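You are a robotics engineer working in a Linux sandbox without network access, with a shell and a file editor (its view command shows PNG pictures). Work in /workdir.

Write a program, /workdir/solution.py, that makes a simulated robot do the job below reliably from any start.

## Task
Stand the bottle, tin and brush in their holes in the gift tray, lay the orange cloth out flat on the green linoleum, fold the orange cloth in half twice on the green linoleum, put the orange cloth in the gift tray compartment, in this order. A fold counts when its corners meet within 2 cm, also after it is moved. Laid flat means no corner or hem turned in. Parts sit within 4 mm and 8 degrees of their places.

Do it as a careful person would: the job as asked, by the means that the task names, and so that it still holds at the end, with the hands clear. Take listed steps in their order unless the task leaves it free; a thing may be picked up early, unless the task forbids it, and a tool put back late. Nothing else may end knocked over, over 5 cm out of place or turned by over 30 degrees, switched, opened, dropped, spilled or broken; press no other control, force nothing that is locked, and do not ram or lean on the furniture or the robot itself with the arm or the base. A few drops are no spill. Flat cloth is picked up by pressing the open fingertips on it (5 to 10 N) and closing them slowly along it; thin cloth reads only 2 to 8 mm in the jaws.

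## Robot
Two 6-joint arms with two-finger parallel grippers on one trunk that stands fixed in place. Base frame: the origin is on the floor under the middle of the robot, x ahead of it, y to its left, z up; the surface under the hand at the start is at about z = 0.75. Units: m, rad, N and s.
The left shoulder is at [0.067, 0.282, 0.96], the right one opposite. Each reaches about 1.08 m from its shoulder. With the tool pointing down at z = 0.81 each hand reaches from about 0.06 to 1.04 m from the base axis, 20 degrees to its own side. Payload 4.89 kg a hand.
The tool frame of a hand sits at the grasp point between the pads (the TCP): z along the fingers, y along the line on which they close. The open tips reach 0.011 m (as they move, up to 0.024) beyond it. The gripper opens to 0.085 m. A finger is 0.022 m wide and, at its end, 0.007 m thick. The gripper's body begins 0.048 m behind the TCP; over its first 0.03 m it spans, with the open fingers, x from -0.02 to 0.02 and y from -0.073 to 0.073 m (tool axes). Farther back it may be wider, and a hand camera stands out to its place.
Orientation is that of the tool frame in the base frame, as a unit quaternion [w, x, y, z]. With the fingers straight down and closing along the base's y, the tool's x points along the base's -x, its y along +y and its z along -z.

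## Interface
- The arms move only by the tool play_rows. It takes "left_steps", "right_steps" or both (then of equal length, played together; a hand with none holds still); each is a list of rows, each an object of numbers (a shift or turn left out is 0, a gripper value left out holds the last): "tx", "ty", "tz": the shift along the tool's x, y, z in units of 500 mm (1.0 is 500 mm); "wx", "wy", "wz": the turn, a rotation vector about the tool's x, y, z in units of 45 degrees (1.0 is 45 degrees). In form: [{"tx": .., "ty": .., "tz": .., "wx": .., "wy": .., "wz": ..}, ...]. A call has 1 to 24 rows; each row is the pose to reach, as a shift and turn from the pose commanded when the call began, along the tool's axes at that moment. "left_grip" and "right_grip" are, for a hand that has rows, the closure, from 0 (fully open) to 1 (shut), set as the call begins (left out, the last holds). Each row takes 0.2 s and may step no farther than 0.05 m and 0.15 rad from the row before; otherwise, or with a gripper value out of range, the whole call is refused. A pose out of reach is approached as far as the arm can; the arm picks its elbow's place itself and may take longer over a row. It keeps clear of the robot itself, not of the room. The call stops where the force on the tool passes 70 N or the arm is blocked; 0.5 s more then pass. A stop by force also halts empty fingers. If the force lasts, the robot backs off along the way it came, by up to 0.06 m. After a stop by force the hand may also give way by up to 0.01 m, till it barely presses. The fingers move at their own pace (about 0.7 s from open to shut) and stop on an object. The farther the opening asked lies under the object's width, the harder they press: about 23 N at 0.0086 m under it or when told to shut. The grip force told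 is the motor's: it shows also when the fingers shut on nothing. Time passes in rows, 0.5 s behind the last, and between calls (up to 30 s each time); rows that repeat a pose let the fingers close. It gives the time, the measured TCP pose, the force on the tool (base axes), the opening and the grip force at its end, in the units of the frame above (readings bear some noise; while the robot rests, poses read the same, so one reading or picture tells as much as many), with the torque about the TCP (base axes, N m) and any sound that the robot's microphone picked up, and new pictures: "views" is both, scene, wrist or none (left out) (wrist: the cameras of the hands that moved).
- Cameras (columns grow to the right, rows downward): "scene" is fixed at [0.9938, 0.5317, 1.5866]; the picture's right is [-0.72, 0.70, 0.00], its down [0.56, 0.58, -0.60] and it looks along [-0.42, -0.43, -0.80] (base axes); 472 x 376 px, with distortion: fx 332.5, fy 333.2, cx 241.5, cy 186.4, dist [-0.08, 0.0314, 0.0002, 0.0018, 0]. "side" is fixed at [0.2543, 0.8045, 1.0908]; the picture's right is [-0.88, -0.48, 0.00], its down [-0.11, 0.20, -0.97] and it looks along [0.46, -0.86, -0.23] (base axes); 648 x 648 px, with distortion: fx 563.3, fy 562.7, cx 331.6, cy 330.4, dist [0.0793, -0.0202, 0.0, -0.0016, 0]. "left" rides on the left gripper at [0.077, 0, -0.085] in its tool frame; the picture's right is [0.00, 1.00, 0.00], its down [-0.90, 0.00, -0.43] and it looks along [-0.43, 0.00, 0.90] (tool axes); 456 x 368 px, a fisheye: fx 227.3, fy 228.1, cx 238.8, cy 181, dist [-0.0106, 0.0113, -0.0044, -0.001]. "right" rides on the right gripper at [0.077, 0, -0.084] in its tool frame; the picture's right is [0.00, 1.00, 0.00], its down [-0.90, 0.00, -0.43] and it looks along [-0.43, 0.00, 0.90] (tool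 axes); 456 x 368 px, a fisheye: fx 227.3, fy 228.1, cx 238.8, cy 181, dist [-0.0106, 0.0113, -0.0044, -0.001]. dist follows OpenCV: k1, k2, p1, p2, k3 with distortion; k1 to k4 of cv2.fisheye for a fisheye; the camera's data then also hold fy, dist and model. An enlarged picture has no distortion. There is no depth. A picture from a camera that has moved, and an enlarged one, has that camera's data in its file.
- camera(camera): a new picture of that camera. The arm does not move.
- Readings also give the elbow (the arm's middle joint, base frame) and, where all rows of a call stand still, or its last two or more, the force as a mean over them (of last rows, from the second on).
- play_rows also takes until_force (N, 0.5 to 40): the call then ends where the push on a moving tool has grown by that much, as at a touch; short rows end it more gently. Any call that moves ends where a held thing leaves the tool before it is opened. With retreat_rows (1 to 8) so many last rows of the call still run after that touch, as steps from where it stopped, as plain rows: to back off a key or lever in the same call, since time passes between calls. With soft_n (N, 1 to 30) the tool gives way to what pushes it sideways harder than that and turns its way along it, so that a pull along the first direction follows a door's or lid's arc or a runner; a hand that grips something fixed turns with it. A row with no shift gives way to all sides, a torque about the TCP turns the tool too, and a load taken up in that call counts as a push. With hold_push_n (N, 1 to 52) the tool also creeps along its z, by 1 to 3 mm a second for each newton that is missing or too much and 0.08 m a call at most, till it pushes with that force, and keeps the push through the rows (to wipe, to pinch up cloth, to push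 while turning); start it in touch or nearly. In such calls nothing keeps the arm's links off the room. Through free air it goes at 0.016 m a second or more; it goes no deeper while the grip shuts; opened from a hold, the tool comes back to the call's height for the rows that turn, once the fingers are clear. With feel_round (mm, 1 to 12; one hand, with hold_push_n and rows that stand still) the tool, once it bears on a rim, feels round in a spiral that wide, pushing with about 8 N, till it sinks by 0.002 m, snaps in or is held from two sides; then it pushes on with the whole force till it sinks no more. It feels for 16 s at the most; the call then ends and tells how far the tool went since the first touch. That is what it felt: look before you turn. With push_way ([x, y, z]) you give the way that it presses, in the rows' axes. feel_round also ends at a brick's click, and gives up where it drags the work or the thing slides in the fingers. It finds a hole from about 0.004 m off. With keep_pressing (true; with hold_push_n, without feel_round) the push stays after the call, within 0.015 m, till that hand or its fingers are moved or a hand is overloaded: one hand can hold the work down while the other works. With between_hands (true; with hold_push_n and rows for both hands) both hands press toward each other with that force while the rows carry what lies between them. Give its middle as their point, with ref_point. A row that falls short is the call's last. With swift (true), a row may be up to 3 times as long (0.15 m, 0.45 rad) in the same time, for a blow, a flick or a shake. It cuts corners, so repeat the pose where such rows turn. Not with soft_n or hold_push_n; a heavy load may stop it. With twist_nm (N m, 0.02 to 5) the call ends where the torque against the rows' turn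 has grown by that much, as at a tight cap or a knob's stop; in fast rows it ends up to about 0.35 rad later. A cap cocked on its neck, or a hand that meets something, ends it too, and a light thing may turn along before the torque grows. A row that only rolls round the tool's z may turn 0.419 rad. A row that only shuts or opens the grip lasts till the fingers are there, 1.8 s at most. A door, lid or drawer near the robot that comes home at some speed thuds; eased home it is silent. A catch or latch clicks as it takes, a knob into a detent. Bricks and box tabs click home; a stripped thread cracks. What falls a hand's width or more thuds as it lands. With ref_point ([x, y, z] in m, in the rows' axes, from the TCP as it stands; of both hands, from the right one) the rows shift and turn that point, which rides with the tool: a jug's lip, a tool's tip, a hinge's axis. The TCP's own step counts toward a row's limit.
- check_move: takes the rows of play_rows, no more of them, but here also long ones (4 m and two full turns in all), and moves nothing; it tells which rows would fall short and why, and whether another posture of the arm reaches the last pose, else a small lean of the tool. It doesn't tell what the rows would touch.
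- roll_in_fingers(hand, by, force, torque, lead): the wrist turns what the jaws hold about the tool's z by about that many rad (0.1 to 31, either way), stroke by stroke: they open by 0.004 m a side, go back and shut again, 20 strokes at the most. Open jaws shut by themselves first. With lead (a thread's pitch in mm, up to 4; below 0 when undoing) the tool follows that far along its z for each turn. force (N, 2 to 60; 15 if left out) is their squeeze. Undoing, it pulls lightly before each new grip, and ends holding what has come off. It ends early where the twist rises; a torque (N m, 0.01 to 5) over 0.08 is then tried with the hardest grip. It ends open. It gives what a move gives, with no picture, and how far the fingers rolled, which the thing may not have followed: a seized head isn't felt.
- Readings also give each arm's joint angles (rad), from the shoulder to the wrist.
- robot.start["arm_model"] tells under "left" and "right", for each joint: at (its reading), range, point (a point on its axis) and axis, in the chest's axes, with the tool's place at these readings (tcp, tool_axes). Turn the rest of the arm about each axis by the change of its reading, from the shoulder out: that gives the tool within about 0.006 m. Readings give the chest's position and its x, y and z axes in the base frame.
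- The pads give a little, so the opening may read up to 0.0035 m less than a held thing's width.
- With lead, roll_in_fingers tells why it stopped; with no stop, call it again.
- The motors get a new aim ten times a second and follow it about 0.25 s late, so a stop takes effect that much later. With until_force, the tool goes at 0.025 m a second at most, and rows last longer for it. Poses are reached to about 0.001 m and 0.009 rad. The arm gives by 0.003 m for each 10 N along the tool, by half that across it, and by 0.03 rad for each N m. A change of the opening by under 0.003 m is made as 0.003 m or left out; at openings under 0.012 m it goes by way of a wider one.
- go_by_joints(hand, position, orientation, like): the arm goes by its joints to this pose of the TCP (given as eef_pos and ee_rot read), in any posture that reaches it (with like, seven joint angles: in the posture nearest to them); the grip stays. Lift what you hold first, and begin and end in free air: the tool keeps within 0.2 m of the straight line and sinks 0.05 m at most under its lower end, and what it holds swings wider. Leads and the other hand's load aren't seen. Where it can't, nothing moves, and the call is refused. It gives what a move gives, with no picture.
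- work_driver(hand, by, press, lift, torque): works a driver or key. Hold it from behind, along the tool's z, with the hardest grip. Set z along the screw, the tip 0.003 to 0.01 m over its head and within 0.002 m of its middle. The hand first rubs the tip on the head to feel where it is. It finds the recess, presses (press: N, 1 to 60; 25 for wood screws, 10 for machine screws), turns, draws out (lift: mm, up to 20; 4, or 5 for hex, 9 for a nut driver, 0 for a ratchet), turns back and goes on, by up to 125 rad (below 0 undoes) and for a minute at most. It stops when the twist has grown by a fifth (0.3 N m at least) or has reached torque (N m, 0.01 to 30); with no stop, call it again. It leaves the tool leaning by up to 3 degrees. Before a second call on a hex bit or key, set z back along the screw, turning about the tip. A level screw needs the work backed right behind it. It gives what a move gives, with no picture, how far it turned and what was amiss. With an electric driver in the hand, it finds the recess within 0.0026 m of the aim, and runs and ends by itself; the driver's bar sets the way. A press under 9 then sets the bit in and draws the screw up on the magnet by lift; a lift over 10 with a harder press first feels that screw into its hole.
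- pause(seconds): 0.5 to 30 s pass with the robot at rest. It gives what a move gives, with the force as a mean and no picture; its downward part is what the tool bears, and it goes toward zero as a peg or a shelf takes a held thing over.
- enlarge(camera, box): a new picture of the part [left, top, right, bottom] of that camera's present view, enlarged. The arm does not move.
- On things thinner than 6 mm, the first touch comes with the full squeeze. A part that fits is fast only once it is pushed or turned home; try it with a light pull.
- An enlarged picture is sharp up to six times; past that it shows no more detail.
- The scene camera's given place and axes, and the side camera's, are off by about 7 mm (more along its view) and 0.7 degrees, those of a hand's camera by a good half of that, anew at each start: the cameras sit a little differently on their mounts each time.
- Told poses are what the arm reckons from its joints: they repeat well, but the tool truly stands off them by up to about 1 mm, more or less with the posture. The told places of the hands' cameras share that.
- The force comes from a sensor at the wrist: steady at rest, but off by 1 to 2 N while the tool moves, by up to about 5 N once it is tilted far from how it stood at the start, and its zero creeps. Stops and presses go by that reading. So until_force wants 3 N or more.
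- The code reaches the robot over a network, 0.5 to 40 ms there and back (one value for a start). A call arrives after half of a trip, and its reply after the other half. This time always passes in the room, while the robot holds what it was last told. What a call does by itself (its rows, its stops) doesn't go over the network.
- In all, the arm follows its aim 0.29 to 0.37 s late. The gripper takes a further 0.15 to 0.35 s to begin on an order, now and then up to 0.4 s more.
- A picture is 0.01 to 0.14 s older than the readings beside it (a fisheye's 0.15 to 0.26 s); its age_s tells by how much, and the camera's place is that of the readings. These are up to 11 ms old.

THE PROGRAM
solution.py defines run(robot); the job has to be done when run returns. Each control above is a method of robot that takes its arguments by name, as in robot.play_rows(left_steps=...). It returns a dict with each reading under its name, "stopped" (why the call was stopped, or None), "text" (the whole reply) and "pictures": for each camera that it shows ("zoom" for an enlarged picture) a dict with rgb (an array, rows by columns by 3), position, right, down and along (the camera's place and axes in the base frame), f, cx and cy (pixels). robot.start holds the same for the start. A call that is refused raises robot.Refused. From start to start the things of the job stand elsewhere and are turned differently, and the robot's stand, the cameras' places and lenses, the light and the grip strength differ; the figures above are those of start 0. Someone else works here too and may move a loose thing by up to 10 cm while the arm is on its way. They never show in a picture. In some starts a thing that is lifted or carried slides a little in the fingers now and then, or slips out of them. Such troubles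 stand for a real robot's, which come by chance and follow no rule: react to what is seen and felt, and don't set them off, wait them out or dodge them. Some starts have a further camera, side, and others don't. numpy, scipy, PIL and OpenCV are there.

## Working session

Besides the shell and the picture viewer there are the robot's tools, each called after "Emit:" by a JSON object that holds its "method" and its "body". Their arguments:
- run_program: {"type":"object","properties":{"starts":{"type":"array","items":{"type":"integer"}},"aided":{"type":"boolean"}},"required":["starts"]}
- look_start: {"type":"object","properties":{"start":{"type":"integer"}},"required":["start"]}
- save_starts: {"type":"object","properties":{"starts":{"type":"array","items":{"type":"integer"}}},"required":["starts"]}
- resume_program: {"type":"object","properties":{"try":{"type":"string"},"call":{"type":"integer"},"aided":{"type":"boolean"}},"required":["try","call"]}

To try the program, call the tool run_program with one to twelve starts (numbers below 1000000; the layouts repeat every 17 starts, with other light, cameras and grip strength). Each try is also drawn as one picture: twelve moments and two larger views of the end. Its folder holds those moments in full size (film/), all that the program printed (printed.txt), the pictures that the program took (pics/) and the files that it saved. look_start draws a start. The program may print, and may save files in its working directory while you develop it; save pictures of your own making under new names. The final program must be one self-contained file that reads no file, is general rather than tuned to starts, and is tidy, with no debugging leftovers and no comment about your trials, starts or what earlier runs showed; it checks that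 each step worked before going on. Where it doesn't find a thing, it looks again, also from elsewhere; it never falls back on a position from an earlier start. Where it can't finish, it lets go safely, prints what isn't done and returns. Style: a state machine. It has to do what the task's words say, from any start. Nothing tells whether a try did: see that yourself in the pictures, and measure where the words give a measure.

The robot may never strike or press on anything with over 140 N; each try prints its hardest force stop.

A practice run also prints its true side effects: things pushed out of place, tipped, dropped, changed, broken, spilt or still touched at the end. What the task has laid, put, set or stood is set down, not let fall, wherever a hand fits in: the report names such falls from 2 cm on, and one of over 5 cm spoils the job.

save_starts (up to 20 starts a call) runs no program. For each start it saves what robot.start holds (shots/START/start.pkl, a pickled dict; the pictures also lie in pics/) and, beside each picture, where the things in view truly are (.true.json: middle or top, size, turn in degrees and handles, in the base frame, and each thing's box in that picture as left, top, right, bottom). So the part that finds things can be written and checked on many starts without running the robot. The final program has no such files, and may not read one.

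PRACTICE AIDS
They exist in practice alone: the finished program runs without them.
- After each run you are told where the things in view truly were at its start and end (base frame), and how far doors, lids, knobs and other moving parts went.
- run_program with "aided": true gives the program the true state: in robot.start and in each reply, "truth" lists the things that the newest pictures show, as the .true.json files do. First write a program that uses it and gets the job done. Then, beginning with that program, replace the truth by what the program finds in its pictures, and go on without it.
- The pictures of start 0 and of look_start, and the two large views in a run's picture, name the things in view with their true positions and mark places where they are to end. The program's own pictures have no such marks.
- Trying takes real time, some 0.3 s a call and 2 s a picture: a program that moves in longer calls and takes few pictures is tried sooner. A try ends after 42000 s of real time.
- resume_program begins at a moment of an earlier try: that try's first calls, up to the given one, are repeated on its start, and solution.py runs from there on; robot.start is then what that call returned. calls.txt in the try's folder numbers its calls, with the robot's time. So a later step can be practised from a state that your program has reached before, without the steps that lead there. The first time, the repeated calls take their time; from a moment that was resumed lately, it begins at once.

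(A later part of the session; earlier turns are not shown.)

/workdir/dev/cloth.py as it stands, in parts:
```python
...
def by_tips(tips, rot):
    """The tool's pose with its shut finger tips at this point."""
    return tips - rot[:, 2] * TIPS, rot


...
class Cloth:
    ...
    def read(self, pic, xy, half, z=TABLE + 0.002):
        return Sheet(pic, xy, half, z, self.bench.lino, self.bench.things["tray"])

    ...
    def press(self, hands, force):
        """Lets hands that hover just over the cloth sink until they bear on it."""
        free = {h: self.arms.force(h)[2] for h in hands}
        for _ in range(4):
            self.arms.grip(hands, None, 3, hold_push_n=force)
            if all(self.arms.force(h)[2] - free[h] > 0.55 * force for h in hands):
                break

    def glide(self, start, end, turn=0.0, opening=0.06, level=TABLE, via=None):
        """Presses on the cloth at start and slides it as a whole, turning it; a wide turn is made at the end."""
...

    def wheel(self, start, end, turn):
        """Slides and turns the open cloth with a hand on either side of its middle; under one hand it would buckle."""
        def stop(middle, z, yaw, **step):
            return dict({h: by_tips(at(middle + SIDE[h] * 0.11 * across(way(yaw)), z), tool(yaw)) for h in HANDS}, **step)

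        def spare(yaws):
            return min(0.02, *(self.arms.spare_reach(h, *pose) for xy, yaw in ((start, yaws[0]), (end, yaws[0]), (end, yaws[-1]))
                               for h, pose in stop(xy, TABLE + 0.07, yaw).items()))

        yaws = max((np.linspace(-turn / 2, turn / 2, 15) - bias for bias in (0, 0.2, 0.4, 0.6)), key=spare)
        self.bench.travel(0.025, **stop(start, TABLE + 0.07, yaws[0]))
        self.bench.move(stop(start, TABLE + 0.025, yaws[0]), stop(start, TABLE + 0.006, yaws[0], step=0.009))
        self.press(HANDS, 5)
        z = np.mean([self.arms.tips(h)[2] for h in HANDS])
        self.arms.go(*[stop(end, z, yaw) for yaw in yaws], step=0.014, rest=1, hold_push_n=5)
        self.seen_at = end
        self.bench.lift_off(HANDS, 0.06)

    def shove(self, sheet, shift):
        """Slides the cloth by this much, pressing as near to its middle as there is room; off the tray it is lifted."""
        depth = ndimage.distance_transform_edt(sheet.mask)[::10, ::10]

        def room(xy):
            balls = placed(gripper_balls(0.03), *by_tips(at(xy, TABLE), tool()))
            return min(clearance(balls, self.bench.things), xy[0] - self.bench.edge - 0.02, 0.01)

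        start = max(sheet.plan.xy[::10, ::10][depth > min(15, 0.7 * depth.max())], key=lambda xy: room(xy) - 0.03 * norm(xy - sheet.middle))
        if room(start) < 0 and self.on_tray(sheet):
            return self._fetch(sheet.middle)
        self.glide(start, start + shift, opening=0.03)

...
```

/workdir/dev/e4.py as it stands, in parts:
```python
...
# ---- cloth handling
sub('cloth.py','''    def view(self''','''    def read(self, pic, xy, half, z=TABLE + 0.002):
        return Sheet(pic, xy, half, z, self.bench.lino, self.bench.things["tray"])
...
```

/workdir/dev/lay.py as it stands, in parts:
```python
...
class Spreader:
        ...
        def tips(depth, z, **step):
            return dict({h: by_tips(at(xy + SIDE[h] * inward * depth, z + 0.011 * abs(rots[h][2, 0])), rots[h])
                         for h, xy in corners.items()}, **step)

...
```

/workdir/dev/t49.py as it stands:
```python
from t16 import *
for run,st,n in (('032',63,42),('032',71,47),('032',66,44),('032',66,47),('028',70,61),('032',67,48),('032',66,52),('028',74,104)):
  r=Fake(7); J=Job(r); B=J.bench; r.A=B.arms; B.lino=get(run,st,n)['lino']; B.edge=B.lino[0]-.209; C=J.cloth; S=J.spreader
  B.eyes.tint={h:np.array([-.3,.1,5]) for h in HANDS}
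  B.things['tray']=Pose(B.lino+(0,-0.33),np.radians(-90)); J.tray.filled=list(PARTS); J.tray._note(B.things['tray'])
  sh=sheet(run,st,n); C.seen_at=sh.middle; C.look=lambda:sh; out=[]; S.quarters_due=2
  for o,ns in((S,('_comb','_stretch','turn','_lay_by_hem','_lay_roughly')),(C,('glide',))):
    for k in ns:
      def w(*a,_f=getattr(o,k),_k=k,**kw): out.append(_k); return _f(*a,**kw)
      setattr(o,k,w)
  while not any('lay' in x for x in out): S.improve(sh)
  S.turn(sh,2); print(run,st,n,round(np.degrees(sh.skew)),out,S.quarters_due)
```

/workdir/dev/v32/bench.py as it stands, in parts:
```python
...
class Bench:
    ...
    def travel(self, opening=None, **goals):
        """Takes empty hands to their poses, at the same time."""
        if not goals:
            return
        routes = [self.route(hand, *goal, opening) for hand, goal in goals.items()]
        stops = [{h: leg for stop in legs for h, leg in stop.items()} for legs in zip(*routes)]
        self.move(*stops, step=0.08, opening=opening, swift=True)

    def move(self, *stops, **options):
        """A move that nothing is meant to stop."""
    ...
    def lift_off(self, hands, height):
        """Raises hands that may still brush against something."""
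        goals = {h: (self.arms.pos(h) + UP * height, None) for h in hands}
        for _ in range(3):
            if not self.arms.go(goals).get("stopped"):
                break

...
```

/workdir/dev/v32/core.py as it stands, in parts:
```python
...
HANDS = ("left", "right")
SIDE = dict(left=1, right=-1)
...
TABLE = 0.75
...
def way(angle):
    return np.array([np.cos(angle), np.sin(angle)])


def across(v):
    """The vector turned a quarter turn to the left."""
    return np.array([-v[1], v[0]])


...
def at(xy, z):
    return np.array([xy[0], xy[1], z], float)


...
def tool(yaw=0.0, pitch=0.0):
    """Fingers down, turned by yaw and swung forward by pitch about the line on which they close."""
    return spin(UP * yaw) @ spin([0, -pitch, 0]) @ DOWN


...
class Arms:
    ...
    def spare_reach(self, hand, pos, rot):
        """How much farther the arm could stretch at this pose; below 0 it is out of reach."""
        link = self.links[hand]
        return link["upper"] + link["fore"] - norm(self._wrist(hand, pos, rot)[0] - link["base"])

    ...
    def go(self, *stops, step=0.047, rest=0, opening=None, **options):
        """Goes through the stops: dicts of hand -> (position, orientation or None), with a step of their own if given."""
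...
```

```bash
cd /workdir/dev; cat bench.py spy.py var.py cl.sh t48.py; ls ../runs | tail -12; ls ../runs/034_start66 | head -20
```

```text
# ---------------------------------------------------------------- the work place

class Trouble(Exception):
    """A step did not work out."""


class NotSeen(Trouble):
    """A thing is not in the picture."""


class Bench:
    """What stands where, and how the hands get about without touching it."""

    def __init__(self, robot):
        self.arms = Arms(robot)
        self.eyes = Eyes(self.arms)
        self.lino = self.edge = None
        self.things = {}

    def on_lino(self, x, y):
        return self.lino + (x, y)

    def others(self, *names):
        return {name: pose for name, pose in self.things.items() if name not in names}

    def room(self, hand, pos, rot, opening, things):
        """How well a pose keeps clear of things and within reach, in metres up to 0.02."""
        spare = self.arms.spare_reach(hand, pos, rot)
        return min(0.02, 2 * spare, clearance(self.arms.body(hand, pos, rot, opening), things))

    def overhead(self, hand, xy, height, yaw=0.0, opening=FULL_OPENING):
        """A pose with the hand's camera at this height, as nearly over xy as reach and room allow."""
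        home = self.arms.homeward(hand, xy)
        options = [(0.1 * short + 0.1 * rise + 0.003 * abs(turn), short, rise, turn) for short in np.arange(0, 0.5, 0.02)
                   for rise in (0, 0.06, 0.15) for turn in (0, 0.5, -0.5, 1, -1) if abs(yaw + turn) < 2]
        for _, short, rise, turn in sorted(options):
            rot = tool(yaw + turn)
            pos = at(xy + home * short, height + rise) - rot @ self.eyes.mount[hand]["position"]
            if self.arms.spare_reach(hand, pos, rot) > 0.01 and self.room(hand, pos, rot, opening, self.things) > 0.015:
                return pos, rot
        raise Trouble("there is no room to look from")

    def route(self, hand, pos, rot, opening=None, load=None, ignore=()):
        """Stops that take a hand to a pose as low as keeps clear of things; a load (balls in the tool's axes)
        goes round tall things rather than over them."""
        start, turned = self.arms.pos(hand), self.arms.rot(hand)
        things, opening = self.others(*ignore), max(self.arms.opening(hand), opening or 0)

        def gap(p, r):
            least = clearance(self.arms.body(hand, p, r, opening), things)
            return least if load is None else min(least, clearance(placed(load, p, r), things) + 0.008)

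        def spare(poses):
            return min(self.arms.spare_reach(hand, *pose) for pose in poses)

        low, high = sorted((start[2], pos[2]))
        levels = [low] * (load is None) + [high + rise for rise in (0, 0.015, 0.03, 0.05, 0.08, 0.12, 0.18, 0.26)]
        detours = [(0.5, 0, 0.5)]
        if load is not None:
            detours = [(share, side, part) for side in (0, 0.04, -0.04, 0.08, -0.08, 0.13, -0.13)
                       for share in (0.5, 0.15, 0.85) for part in (0.5, 0, 1)]
        aside, turn = at(across(unit((pos - start)[:2])), 0), turn_between(turned, rot)
        for level in levels:
            first, last = (at(start, max(start[2], level)), turned), (at(pos, max(pos[2], level)), rot)
            ends = [(p, max(gap(p, r), 0.002) - 0.002) for p, r in (first, last)]
            for share, side, part in detours:
                via = (first[0] + (last[0] - first[0]) * share + aside * side, turned @ spin(turn * part))
                for _ in range(8):
                    poses = between(first, via) + between(via, last)
                    if spare(poses) > min(0.006, spare([first, last]) - 0.002):
                        break
                    via = (via[0] + at(self.arms.homeward(hand, via[0]), 0) * 0.02, via[1])
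                if all(gap(p, r) >= min(0.018, *(least + 0.2 * norm(p - end) for end, least in ends)) for p, r in poses):
                    return [{hand: leg} for leg in (first, via, last, (pos, rot))]
        raise Trouble(f"there is no free way for the {hand} hand")

    def travel(self, opening=None, **goals):
        """Takes empty hands to their poses, at the same time."""
        if not goals:
            return
        routes = [self.route(hand, *goal, opening) for hand, goal in goals.items()]
        stops = [{h: leg for stop in legs for h, leg in stop.items()} for legs in zip(*routes)]
        self.move(*stops, step=0.08, opening=opening, swift=True)

    def move(self, *stops, **options):
        """A move that nothing is meant to stop."""
        reply = self.arms.go(*stops, **options)
        if reply.get("stopped"):
            raise Trouble("a move was stopped: " + str(reply["stopped"]))
        for hand in set(HANDS) & set(stops[-1]):
            if norm(self.arms.pos(hand) - stops[-1][hand][0]) > 0.012:
                raise Trouble(f"the {hand} hand fell short of its place")

    def lift_off(self, hands, height):
        """Raises hands that may still brush against something."""
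        goals = {h: (self.arms.pos(h) + UP * height, None) for h in hands}
        for _ in range(3):
            if not self.arms.go(goals).get("stopped"):
                break

    def parked(self, hand):
        return at(self.on_lino(-0.2, 0.42 if hand == "left" else -0.3), 1.05), tool()

    def find_lino(self):
        pics = []
        for camera in ("scene", *HANDS):
            pic = self.eyes.wide(camera)
            pic["lino"] = self.eyes.tint[camera] = lino_tint(pic, (0.75, 0.0), (0.25, 0.45))
            pics += [pic] * bool(pic["lino"][0] < -0.08)
        pose, score = locate("lino", pics, (0.75, 0.0), (0.25, 0.4), cell=0.005) if pics else (None, 0)
        if score < 0.2:
            raise Trouble("the linoleum is not to be seen")
        self.lino = pose.xy

    def survey(self):
        """Looks the table over at three turns of the hands, puts their cameras right and notes what stands where."""
        centres = dict(left=self.on_lino(-0.02, 0.24), right=self.on_lino(-0.04, -0.34))
        wide, close = {h: [] for h in HANDS}, {h: [] for h in HANDS}
        self.eyes.fix = {h: np.zeros(6) for h in HANDS}
        first = -1 if yaw_of(self.arms.rot("right")) < 0 else 1
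        for yaw, aside, z in ((1.3 * first, 0.06, 1.09), (0, -0.08, 1.14), (-1.3 * first, 0.0, 1.07)):
            self.travel(FULL_OPENING, left=(at(centres["left"] + (0, aside / 2), z - 0.07), tool(yaw)),
                        right=(at(centres["right"] + (0, aside), z), tool(yaw)))
            for hand in HANDS:
                wide[hand].append(self.eyes.wide(hand))
                close[hand].append(self.eyes.close(hand, centres[hand], 0.18))
        for hand in HANDS:
            self.eyes.fix[hand], marks = mount_error(close[hand], centres[hand], 0.2)
            if marks < 25:
                raise Trouble(f"the {hand} camera shows too few marks on the table")
            self.eyes.tint[hand] = np.median([lino_tint(pic, self.lino, 0.17) for pic in wide[hand]], 0)
            wide[hand] = [dict(remounted(pic, self.eyes.fix[hand]), lino=self.eyes.tint[hand]) for pic in wide[hand]]
        self.lino = np.median([fit_edges("lino", pic, Pose(self.lino), (0.04, 0.015, 0.004))[0].xy for pic in wide["left"]], 0)
        for name, pics in (("chair", wide["right"]), ("scrap", wide["right"])):
            pose, score = locate(name, pics, self.on_lino(0.05, -0.55), (0.3, 0.3), cell=0.005)
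            if score > 0.3:
                self.things[name] = pose
        for name in ("tray", *HOLES):
            self.spot(name, wide["right"], self.on_lino(0.05, -0.3), (0.27, 0.4))

    def spot(self, name, pics, centre, half, base=TABLE, least=0.4):
        """Notes a thing's pose, standing or fallen, if the pictures show it."""
        if name == "tray":
            pose, _ = locate(name, pics, centre, half, cell=0.005)
            fits = [fit_edges(name, pic, guess, (0.015, 0.007, 0.003)) for pic in pics for guess in look_alikes(pose)]
            turned = lambda pose: name in self.things and abs(wrap(pose.yaw - self.things[name].yaw)) > np.pi / 4
            pose, score = max(((pose, score - 0.2 * turned(pose)) for pose, score in fits), key=lambda fit: fit[1])
        else:
            off_table = max(0, self.lino[0] - LINO - 0.02 - centre[0] + np.ravel(half)[0]) * AHEAD / 2
            field = (centre + off_table, np.maximum(half - off_table, 0.01), base, 0.001 if np.max(half) < 0.05 else 0.002)
            pose, score = locate(name, pics, *field)
            for fall in FALLS[name] * (score < 0.7):
                fallen, fit = locate(fall, pics, *field)
                if fit > max(score + 0.05, 0.5):
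                    pose, score = Pose(fallen.xy, fallen.yaw, base, fall), fit - 0.05
        if score > least:
            self.things[name] = pose
        return score > least

    def seek(self, name, views=1):
        """Looks for a thing from one place after another, beginning where it was last seen; from so many at least."""
        places = [self.on_lino(x, y) for x, y in ((-0.08, -0.3), (0.1, -0.2), (-0.08, -0.1), (0.08, -0.45), (-0.1, -0.5), (0, 0.1))]
        if name in self.things:
            places.insert(0, self.things[name].xy - (0.04, 0))
        pics = []
        for xy in places:
            self.travel(FULL_OPENING, right=self.overhead("right", xy, 1.14), left=self.parked("left"))
            pics.append(self.eyes.wide("right"))
            if len(pics) >= views and self.spot(name, pics[-views:], np.mean(places[len(pics) - views:len(pics)], 0), 0.25):
                return
        raise Trouble(f"the {name} is not to be seen")

    def find_edge(self):
        """Measures where the table ends in front of the linoleum."""
        centre, half = self.on_lino(-LINO - 0.04, 0.04), (0.06, 0.12)
        self.travel(FULL_OPENING, left=self.overhead("left", centre + (0.04, 0), 1.05), right=self.parked("right"))
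        pic = self.eyes.close("left", centre, half)
        plan = Plan(pic, centre, half, TABLE, 0.0005)
        image = plan.redraw(tints(pic["rgb"], 0.7)) @ np.array([2, 2, 1], np.float32)
        rise, x = np.abs(np.median(image[6:] - image[:-6], 1)), plan.xy[3:-3, 0, 0]
        rise[x > self.lino[0] - LINO - 0.007] = 0
        if rise.max() < 0.08:
            raise Trouble("the table's edge is not to be seen")
        self.edge = float(x[(rise > 0.6 * rise.max()) & (rise == ndimage.maximum_filter1d(rise, 13))].max())

import pickle, traceback
np.set_printoptions(precision=3,suppress=True,linewidth=200)
_n=[0]; _log=open('log.txt','w')
def keep(tag,**d):
    _n[0]+=1; pickle.dump(d,open('d%03d_%s.pkl'%(_n[0],tag),'wb'))
def log(*a): _log.write(' '.join(map(str,a))+'\n'); _log.flush()
_N={'tray':'oak gift tray','bottle':'oil bottle','tin':'beeswax tin','brush':'wax brush','scrap':'scrap tray','chair':'doll chair'}
_mm=lambda v:'('+','.join('%d'%round(x*1000) for x in v)+')'
class Spy:
    def __init__(s,J):
        global fit_edges,locate,print
        s.J=J; s.B=B=J.bench; s.A=A=B.arms; s.TR={t['name']:t for t in J.robot.start.get('truth',[])}; s.tag='x'; s.calls=0; s.out=[]
        oc=A.call
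        def call(name,**a):
            s.calls+=1; r=oc(name,**a)
            for t in r.get('truth') or []: s.TR[t['name']]=t
            if name=='play_rows':
                hs=[h for h in HANDS if h+'_steps' in a]
                log('    c%d %.1f'%(s.calls,r['time']),len(a[hs[0]+'_steps']),{k:(round(v,2) if isinstance(v,float) else v) for k,v in a.items() if 'steps' not in k},*['%s %s F%s w%.1f'%(h[0],A.tips(h).round(4),A.force(h).round(1),A.opening(h)*1000) for h in hs],r.get('stopped') or '',r['text'].split('\n')[0][:200] if 'feel_round' in a else '')
                if 'until_force' in a and a['until_force']==3: s.side()
            return r
        A.call=call
        for f in('wide','close'):
            def w(*a,_f=getattr(B.eyes,f),_k=f):
                s.calls+=0; p=_f(*a); keep(s.tag+'_'+_k+a[0][0],pic=p,truth=list(s.TR.values()),args=a,lino=B.lino,state={h:(A.pos(h),A.rot(h),A.opening(h)) for h in HANDS}); return p
            setattr(B.eyes,f,w)
        fe,lo,pr=fit_edges,locate,print
        def err(n,p):
            t=s.TR.get(_N.get(n))
            return '%s %.0fdeg'%(_mm(p.xy-t['centre'][:2]),np.degrees(wrap(p.yaw-np.radians(t['yaw']),np.pi))) if t else p.xy
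        def fit_edges(n,*a):
            p,q=fe(n,*a); log('   fit',n,'#%d %.2f'%(_n[0],q),err(n,p)); return p,q
        def locate(n,*a,**k):
            p,q=lo(n,*a,**k); log('   loc',n,'#%d %.2f'%(_n[0],q),err(n,p)); return p,q
        def print(*a):
            import sys
            e=sys.exc_info()[1]
            if e is not None and not isinstance(e,Trouble): log(traceback.format_exc()); s.out.append('EXC')
            text=' '.join(map(str,a)); log('!',text,'#%d'%_n[0]); s.out.append('!'+text.split(': ',1)[-1][-50:])
        s.print=pr
        ov=J.cloth.view
        def view(*a,**k):
            sh=ov(*a,**k); log('V #%d'%_n[0],s.cloth(),'a%.3f'%(sh.area/CLOTH**2),'s'+_mm(sh.sides),'c'+_mm(sh.cuts),'b%.0f'%(sh.bulge*1000),'hid' if sh.hidden.any() else ''); return sh
        J.cloth.view=view
        s.trace(J,*[x.name.lower() for x in State][:-1]); s.trace(J.tray,'measure','turn_over','take_out','take','set_in','stands','slide')
        s.trace(J.spreader,'_draw_out','_lay_roughly','_lay_by_hem','_stretch','_comb'); s.trace(J.cloth,'glide','wheel','let_go','_fetch')
        s.trace(J.folder,'fold','_scoop_ends','scoop_corner','lay_in')
        od=J.folder._drift
        def drift(h,xy):
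            s.tag='drift'; r=od(h,xy); t=s.TR.get('orange cloth'); c=np.array(t['own_corners'] if t else [[0,0,0]]); c=c[c[:,2]<.78]
            log('D #%d'%_n[0],h[0],_mm(r),'true',*[_mm(p[:2]-xy) for p in c if norm(p[:2]-xy)<.06]); return r
        J.folder._drift=drift
        on=J.cloth.nip
        def nip(holds,*a):
            on(holds,*a); t=s.TR.get('orange cloth')
            near=lambda xy:min((round(norm(np.array(c[:2])-xy)*1000),i) for i,c in enumerate(t['own_corners'])) if t else ''
            log('N',*['%s%s f%.1f %s w%.1f'%(h[0],_mm(x.xy),x.flaw,near(x.xy),A.opening(h)*1000) for h,x in holds.items()])
        J.cloth.nip=nip
    def cloth(s):
        t=s.TR.get('orange cloth')
        if not t: return ''
        c=np.array(t['own_corners']); d=np.linalg.norm(c[:,None]-c,axis=2); h=np.linalg.norm((c[:,None]-c)[...,:2],axis=2)
        pair=min((max(d[0,1],d[2,3]),max(h[0,1],h[2,3])),(max(d[0,3],d[1,2]),max(h[0,3],h[1,2])))
        return 'lo%.2f top%d z%s pair%s all%s'%(t['lies_open'],round((t['top_z']-.75)*1000),_mm(c[:,2]-.75),_mm(pair),_mm((d.max(),h.max())))
    def side(s):
        if 'side' in s.J.robot.start['pictures']:
            r=s.A.call('camera',camera='side'); keep(s.tag+'_side',pic=r['pictures']['side'],truth=r.get('truth'))
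    def trace(s,obj,*names):
        for n in names:
            def w(*a,_f=getattr(obj,n),_k=n,**k):
                log('>',_k,*[x if isinstance(x,str) else _mm(x) for x in a if isinstance(x,str) or isinstance(x,np.ndarray) and x.ndim==1],'#%d c%d t%.0f'%(_n[0],s.calls,s.A.last['time'])); s.tag=_k.strip('_').replace('_','')
                r=_f(*a,**k)
                if _k in('_scoop_ends','scoop_corner'): s.side()
                if _k in('stands',): log('=',r,{q:s.TR.get(_N[a[0]],{}).get(q) for q in('foot_top_z','tilt')})
                return r
            setattr(obj,n,w)
def run(robot):
    J=Job(robot); J.spy=S=Spy(J); k=int(abs(robot.start['left_eef_pos'][0])*1e4)
    variant(J,k)
    try: J.run()
    except Exception: log(traceback.format_exc()); S.out.append(traceback.format_exc()[-200:])
    log('END',S.A.last['time'],S.cloth()); S.print(' '.join(S.out)[-300:],S.cloth())

def variant(J,k):
    n=Counter()
    def limit(name,most,then):
        f=getattr(J,name)
        def g():
            n[name]+=1
            if n[name]>most: print('LIMIT',name); return then
            return f()
        setattr(J,name,g)
    limit('stand_parts',14,State.MAKE_ROOM); limit('lay_flat',20,State.DONE)
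#!/bin/bash
# cl.sh RUN start: compact cloth log
awk '/^> lay_flat/{p=1} p' /workdir/runs/$1_start$2/log.txt | grep -E '^(V|N|!|>)' | grep -vE '^> (lay_flat|fold_once|fold_twice|_scoop_ends)' | sed -E 's/^> _?([a-z_]+).*(c[0-9]+) t[0-9]+/>\1 \2/; s/ pair\([0-9]{3},[0-9]+\) all\([0-9]{3},[0-9]+\)//; s/Trouble with [^:]*: //' | awk '{ if ($0 ~ /^V/) printf "\n%s", $0; else printf " %s", $0 } END {print ""}'
import sys
from lib import *
ims=[];lab=[]
for a in sys.argv[1:]:
    run,st,ns=a.split(':')
    for n in ns.split(','):
        ims.append(get(run,st,int(n))['pic']['rgb']); lab.append(f'{st} #{n}')
show(ims,4,400,lab)
032_start67
032_start71
032_start74
033_start66
034_start63
034_start64
034_start66
034_start67
034_start70
034_start71
034_start72
034_start74
calls.txt
d001_survey_wides.pkl
d002_survey_widel.pkl
d003_survey_wider.pkl
d004_survey_widel.pkl
d005_survey_closel.pkl
d006_survey_wider.pkl
d007_survey_closer.pkl
d008_survey_widel.pkl
d009_survey_closel.pkl
d010_survey_wider.pkl
d011_survey_closer.pkl
d012_survey_widel.pkl
d013_survey_closel.pkl
d014_survey_wider.pkl
d015_survey_closer.pkl
d016_survey_closel.pkl
d017_standparts_wider.pkl
d018_measure_closer.pkl
d019_take_wider.pkl
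```

```bash
cd /workdir/dev; grep -n -i -B12 -A8 'force' ../runs/034_start66/log.txt | grep -v until_force | grep -n -i -B14 -A8 'force ' | cut -c1-260 | tail -50; ./cl.sh 034 66 | cut -c1-220
```

```text
113-176-    c120 165.7 2 {'left_grip': 0.0, 'right_grip': 0.0, 'swift': True} l [0.697 0.056 1.034] F[ 0.2 -0.5  0.2] w85.1 r [ 0.589 -0.281  1.038] F[ 0.1  0.1 -0.5] w84.7  
114---
115-251-    c180 264.2 2 {'hold_push_n': 6} l [0.696 0.058 0.751] F[0.3 1.9 6.6] w60.4  
116-252-    c181 265.3 2 {} l [0.695 0.057 0.818] F[ 0.1 -0.1  0.1] w60.0  
117-253-    c182 267.7 4 {'left_grip': 0.0, 'right_grip': 0.0, 'swift': True} l [0.695 0.056 1.017] F[-0.3  0.  -0.1] w85.1 r [ 0.589 -0.281  1.038] F[0.2 0.  0.1] w84.7  
118-254-V #50 lo0.85 top26 z(1,2,2,16) pair(275,275) all(358,357) a0.820 s(266,272,210,266) c(5,3,1,8) b10 
119-255-> _scoop_ends #50 c183 t268
120-256-    c184 270.2 6 {'left_grip': 0.32, 'right_grip': 0.32, 'swift': True} l [0.553 0.082 0.837] F[ 3.4 -0.7  1. ] w58.0 r [0.554 0.017 0.838] F[-2.1  3.3  1.7] w58.0  
121-257-    c185 271.3 2 {} l [0.553 0.081 0.749] F[ 3.4 -0.9  1.1] w58.0 r [0.553 0.018 0.749] F[-2.5  2.6  1.6] w58.0  
122-258-    c186 272.6 3 {} l [0.572 0.044 0.749] F[ 3.2 22.7  0.9] w61.9 r [0.571 0.055 0.749] F[ -2.1 -21.7   0.9] w61.9  
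123-259-    c187 273.7 2 {'left_grip': 0.81, 'right_grip': 0.81} l [0.569 0.047 0.754] F[ 7.2 38.3  2.8] w18.4 r [0.567 0.05  0.753] F[ -5.2 -37.3  -1. ] w20.3  
124-260-    c188 274.9 3 {'left_grip': 1.0, 'right_grip': 1.0} l [0.568 0.05  0.75 ] F[ 9.3 55.6  0.6] w0.0 r [0.567 0.049 0.752] F[ -8.3 -54.    1.6] w14.4  
125-261-! Trouble with the first fold: the cloth is not in the fingers. #50
126-262-> let_go #50 c188 t275
127:263:    c189 276.0 3 {'left_grip': 0.65} l [0.57  0.052 0.772] F[-1.6  8.8  1.7] w14.8 stopped in row 3 (left hand): the force on the tool passed its limit at 70 N (the readings are from after the stop) (hand on the other arm); the commanded pose is now th
128-264-    c190 278.0 6 {'swift': True} l [0.588 0.438 1.025] F[ 0.   0.2 -0.1] w2.1  
129-265-    c191 280.9 11 {} r [0.754 0.051 0.775] F[-1.   1.6  0.1] w0.0  
130-266-    c192 282.3 1 {'right_grip': 0.53} r [0.754 0.05  0.777] F[-0.7  1.4  0.3] w40.1  
131-267-    c193 283.6 3 {} r [0.754 0.05  0.877] F[-0.6  1.1 -0.7] w40.1  
132-268-> fold_once #50 c193 t284
133-269-    c194 285.7 6 {'left_grip': 0.0, 'right_grip': 0.0, 'swift': True} l [0.754 0.055 1.032] F[-0.7 -0.1 -0.2] w85.1 r [ 0.589 -0.281  1.04 ] F[-0.1  0.2 -0.6] w85.1  
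134-270-V #51 lo0.85 top26 z(1,2,2,16) pair(275,275) all(358,357) a0.822 s(267,272,211,265) c(5,3,3,10) b11 hid
135-271-    c196 287.4 2 {'left_grip': 0.0, 'right_grip': 0.0, 'swift': True} l [0.717 0.052 1.034] F[ 0.1 -0.4  0.4] w85.1 r [ 0.589 -0.281  1.039] F[-0.1  0.4 -0.2] w85.1  

V #38 lo0.27 top44 z(1,1,1,1) a0.266 s(97,204,119,227) c(3,34,19,14) b33  >glide c85
V #39 lo0.29 top36 z(1,1,1,1) a0.277 s(109,191,119,222) c(5,45,19,14) b40  >lay_roughly c93 N l(765,129) f0.4 (36, 2) w1.5 N r(781,-58) f0.9 (36, 3) w2.5
V #42 lo0.89 top23 z(1,2,0,2) a0.852 s(233,272,266,256) c(23,0,5,4) b19 hid
V #43 lo0.89 top23 z(1,2,0,2) a0.852 s(232,272,269,255) c(22,0,5,5) b19  >glide c121
V #44 lo0.88 top22 z(1,2,2,2) a0.842 s(230,273,268,254) c(24,0,5,4) b20  >comb c129 >glide c129
V #45 lo0.91 top21 z(1,2,2,16) a0.872 s(245,272,263,267) c(18,1,5,7) b14  >stretch c137
V #46 lo0.97 top16 z(1,2,2,16) a0.940 s(270,272,271,273) c(3,1,2,4) b3  >stretch c145
V #47 lo0.99 top16 z(1,2,2,16) a0.941 s(271,272,271,273) c(3,1,3,0) b3  >wheel c153 >wheel c159
V #48 lo0.99 top16 z(1,2,2,16) a0.950 s(273,274,272,273) c(3,1,1,1) b3  >fold c167 >glide c167
V #49 lo0.85 top26 z(1,2,2,16) a0.818 s(264,271,208,271) c(6,4,1,5) b8  >glide c175
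V #50 lo0.85 top26 z(1,2,2,16) a0.820 s(266,272,210,266) c(5,3,1,8) b10  ! the cloth is not in the fingers. #50 >let_go c188
V #51 lo0.85 top26 z(1,2,2,16) a0.822 s(267,272,211,265) c(5,3,3,10) b11 hid
V #52 lo0.85 top26 z(1,2,2,16) a0.819 s(267,272,209,267) c(5,3,3,8) b9  >glide c197
V #53 lo0.98 top16 z(1,2,2,16) a0.935 s(270,275,267,270) c(3,0,1,1) b2  >fold c205 >glide c205
V #54 lo0.81 top26 z(1,2,2,16) a0.785 s(237,271,215,275) c(4,2,1,1) b11  ! the cloth has not slid as a whole. #54 >let_go c212
V #55 lo0.81 top26 z(1,2,2,16) a0.787 s(238,272,216,275) c(4,2,1,1) b10 
V #56 lo0.81 top26 z(1,2,2,16) a0.786 s(237,272,215,275) c(4,2,1,1) b10  >stretch c216
V #57 lo0.97 top16 z(1,2,2,16) a0.935 s(271,273,268,270) c(3,1,1,1) b4  >glide c224
V #58 lo0.95 top16 z(1,2,2,16) a0.924 s(266,273,268,269) c(3,1,1,2) b3  >stretch c232
V #59 lo0.99 top16 z(1,2,4,16) a0.951 s(273,274,273,273) c(0,1,0,2) b3  >fold c240 >glide c240
V #60 lo0.82 top27 z(1,2,4,16) a0.788 s(235,271,218,274) c(3,2,1,1) b9  ! the cloth has not slid as a whole. #60 >let_go c247
V #61 lo0.82 top27 z(1,2,4,16) a0.788 s(235,271,218,274) c(3,2,1,1) b9 
V #62 lo0.82 top27 z(1,2,4,16) a0.787 s(235,271,218,274) c(3,2,0,1) b9  >lay_by_hem c251 N l(840,181) f0.0 (30, 3) w2.9 r(836,-65) f0.0 (30, 2) w2.9
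V #64 lo0.96 top15 z(3,1,10,1) a0.935 s(264,273,271,273) c(0,1,1,10) b7  >stretch c266
V #65 lo0.95 top14 z(3,1,9,1) a0.919 s(261,269,272,272) c(2,1,2,4) b3  >stretch c274
V #66 lo0.94 top12 z(2,1,4,1) a0.917 s(265,267,267,271) c(3,1,2,5) b5  >glide c282
V #67 lo0.80 top25 z(2,1,4,1) a0.773 s(218,271,231,268) c(2,1,0,5) b7  >comb c290 >glide c290
V #68 lo0.79 top19 z(2,1,3,1) a0.756 s(200,270,238,270) c(0,5,4,6) b8  >stretch c298
V #69 lo0.93 top11 z(3,1,3,1) a0.891 s(264,268,262,266) c(3,1,1,1) b4  >stretch c306
V #70 lo0.97 top13 z(2,1,5,1) a0.928 s(268,269,267,273) c(2,1,1,2) b4  >wheel c314 >wheel c320
V #71 lo0.98 top11 z(2,1,5,1) a0.943 s(272,271,271,270) c(1,3,1,1) b3  >fold c328 >glide c328
V #72 lo0.87 top22 z(2,1,5,1) a0.841 s(263,271,222,270) c(5,5,1,4) b9  ! the cloth is not in the fingers. #72 >let_go c341
V #73 lo0.87 top22 z(2,1,5,1) a0.842 s(263,271,223,270) c(5,5,1,4) b9  >glide c345
V #74 lo0.98 top10 z(2,1,5,1) a0.934 s(269,273,268,270) c(1,3,1,1) b3  >fold c353 >glide c353
V #75 lo0.84 top26 z(2,1,5,1) a0.811 s(241,270,224,273) c(2,4,1,1) b6  >glide c361
V #76 lo0.76 top20 z(2,1,5,1) a0.740 s(222,270,203,274) c(2,5,1,1) b9  >glide c369
V #77 lo0.76 top20 z(2,1,5,1) a0.740 s(222,270,203,274) c(1,5,0,1) b9  >glide c377
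V #78 lo0.76 top19 z(2,1,5,1) a0.739 s(222,270,203,274) c(2,5,1,1) b9  >glide c385
V #79 lo0.76 top19 z(2,1,5,1) a0.741 s(222,270,203,274) c(1,5,0,1) b9  >glide c393
V #80 lo0.76 top19 z(2,1,5,1) a0.742 s(223,270,203,274) c(1,5,0,1) b9  ! the cloth does not come to lie at the table's edge. #80 >let_go c401
V #81 lo0.76 top19 z(2,1,5,1) a0.742 s(222,270,203,274) c(1,5,0,1) b8  >glide c403
V #82 lo0.95 top19 z(2,1,5,1) a0.915 s(269,273,256,273) c(1,3,1,2) b6  >fold c411 >glide c411
V #83 lo0.92 top22 z(2,1,5,1) a0.894 s(262,269,252,275) c(2,4,1,1) b5  >glide c419
V #84 lo0.91 top24 z(2,1,5,1) a0.875 s(255,270,247,274) c(1,4,0,1) b7  ! the cloth is not in the fingers. #84 >let_go c432 ! Not done: the first fold, the second fold, putting the cloth in the compartment, putting the tr
```

```bash
cd /workdir/dev; mkdir -p v34; cp core.py calib.py things.py bench.py parts.py clothvis.py cloth.py lay.py fold.py job.py v34/; cat ed1.py; cat > e35.py <<'EOF'
from ed1 import sub
import re
s=open('cloth.py').read()
a=s.index('    def wheel(self'); b=s.index('    def shove(self')
s=s[:a]+'''    def haul(self, start, end, turn):
        """Slides the open cloth with both hands, near the hem that leads, and turns it; pushed by one hand it would buckle."""
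        def stop(middle, z, yaw, lead, **step):
            spots = {h: middle + lead * way(yaw) + SIDE[h] * 0.1 * across(way(yaw)) for h in HANDS}
            return dict({h: by_tips(at(xy, z), tool(yaw)) for h, xy in spots.items()}, **step)

        def spare(first, lead):
            stops = [stop(xy, TABLE + 0.07, yaw, lead) for xy, yaw in ((start, first), (end, first), (end, first + turn))]
            return min(0.012, *(self.arms.spare_reach(h, *pose) for poses in stops for h, pose in poses.items()))

        if abs(turn) > 0.8:
            choices = [(-turn / 2 - bias, 0) for bias in (0, 0.2, 0.4, 0.6)]
        else:
            choices = [(-turn, np.clip(3 * (end - start)[0], -0.078, most)) for most in (0.078, 0.04, 0)]
        first, lead = max(choices, key=lambda choice: spare(*choice))
        if spare(first, lead) < 0.002:
            return self.glide(start, end, turn)
        self.bench.travel(0.025, **stop(start, TABLE + 0.07, first, lead))
        self.bench.move(stop(start, TABLE + 0.025, first, lead), stop(start, TABLE + 0.006, first, lead, step=0.009))
        self.press(HANDS, 5)
        z, yaws = np.mean([self.arms.tips(h)[2] for h in HANDS]), first + np.linspace(0, turn, int(abs(turn) / 0.12) + 2)
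        self.arms.go(*[stop(end, z, yaw, lead) for yaw in yaws], step=0.014, rest=1, hold_push_n=5)
        self.seen_at = end
        self.bench.lift_off(HANDS, 0.06)

'''+s[b:]
open('cloth.py','w').write(s)
EOF
python3 e35.py; grep -n 'wheel\|glide' lay.py fold.py job.py spy.py t49.py | cut -c1-170; cat t51.py
```

```text
def sub(f,a,b):
    s=open(f).read(); assert s.count(a)==1,(f,a,s.count(a)); open(f,'w').write(s.replace(a,b))
lay.py:31:            cloth.glide(sheet.middle, cloth.place, -sheet.skew)
lay.py:55:        elif due and (norm(self.cloth.place - quad.mean(0)) > 0.04 or abs(sheet.skew) > 0.35) and tried["glide"] < 3:
lay.py:56:            tried["glide"] += 1
lay.py:57:            self.cloth.glide(quad.mean(0), self.cloth.place, -sheet.skew)
lay.py:163:            self.cloth.wheel(start, self.cloth.place + (0.03, 0.05), (quarters * np.pi / 2 - sheet.skew) / abs(quarters))
lay.py:172:        self.cloth.glide(middle, self.cloth.place + AHEAD * (CLOTH / 2 - far), -heading(-inward), via=brink)
fold.py:63:            self.cloth.glide(quad.mean(0), goal, turn)
fold.py:138:                self.cloth.glide(middle, goal, turn, 0.05)
fold.py:141:            self.cloth.glide(middle, goal, turn * 1.03, 0.05)
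job.py:184:            self.cloth.glide(sheet.middle, things["tray"].world(middle), opening=0.05, level=TRAY_FLOOR)
spy.py:47:        s.trace(J.spreader,'_draw_out','_lay_roughly','_lay_by_hem','_stretch','_comb'); s.trace(J.cloth,'glide','wheel','let_go','_fetch')
t49.py:7:  for o,ns in((S,('_comb','_stretch','turn','_lay_by_hem','_lay_roughly')),(C,('glide',))):
import sys
from lib import *
mm=lambda v:'('+','.join('%3d'%round(x*1000) for x in v)+')'
for run in sys.argv[1:]:
  for d in sorted(glob.glob(f'/workdir/runs/{run}_start*')):
    st=d.split('start')[-1]; L=open(d+'/log.txt').read().split('\n'); out=[]
    C=lambda n:np.array([t for t in get(run,st,n)['truth'] if t['name']=='orange cloth'][0]['own_corners'])
    last=None; D=[]
    for l in L:
        if l.startswith('V'):
            n=int(l.split()[1][1:])
            if D:
                a,b=C(last),C(n); o=np.argsort(a[:,0]); near,far=o[:len(o)//2],o[len(o)//2:]
                if np.ptp(a[:,1])>.2:
                    near=near[np.argsort(-a[near,1])]; far=far[np.argsort(-a[far,1])]
                    out.append('F1 L'+mm(b[near[0]]-b[far[0]])+' R'+mm(b[near[1]]-b[far[1]])+' drag'+mm((b-a)[far,0])+' D'+''.join(D))
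                    bottom=far
                else:
                    far=sorted(far,key=lambda i:i not in bottom); near=sorted(near,key=lambda i:i in bottom)
                    out.append('F2 '+' '.join(mm((b[i]-b[far[0]])[:2]) for i in (far[1],*near))+' side%+d'%np.sign(b[:,1].mean()-np.mean([t for t in get(run,st,n)['truth'] if t['name']=='orange cloth'][0]['centre'][1]))+' D'+''.join(D)); order=[*far,*near]
                D=[]
            last=n
        if l.startswith('D'): D.append(l.split()[3])
    if out and out[-1][:2]=='F2':
        b=C(last); t=[t for t in get(run,st,last)['truth'] if t['name']=='orange cloth'][0]; u=unit(b[:,:2].mean(0)-t['centre'][:2]); R=np.array([u,across(u)])
        out.append('end(out,left) '+' '.join(mm(R@(b[i]-b[order[0]])[:2]) for i in order[1:]))
    print(run,st,' | '.join(out))
```

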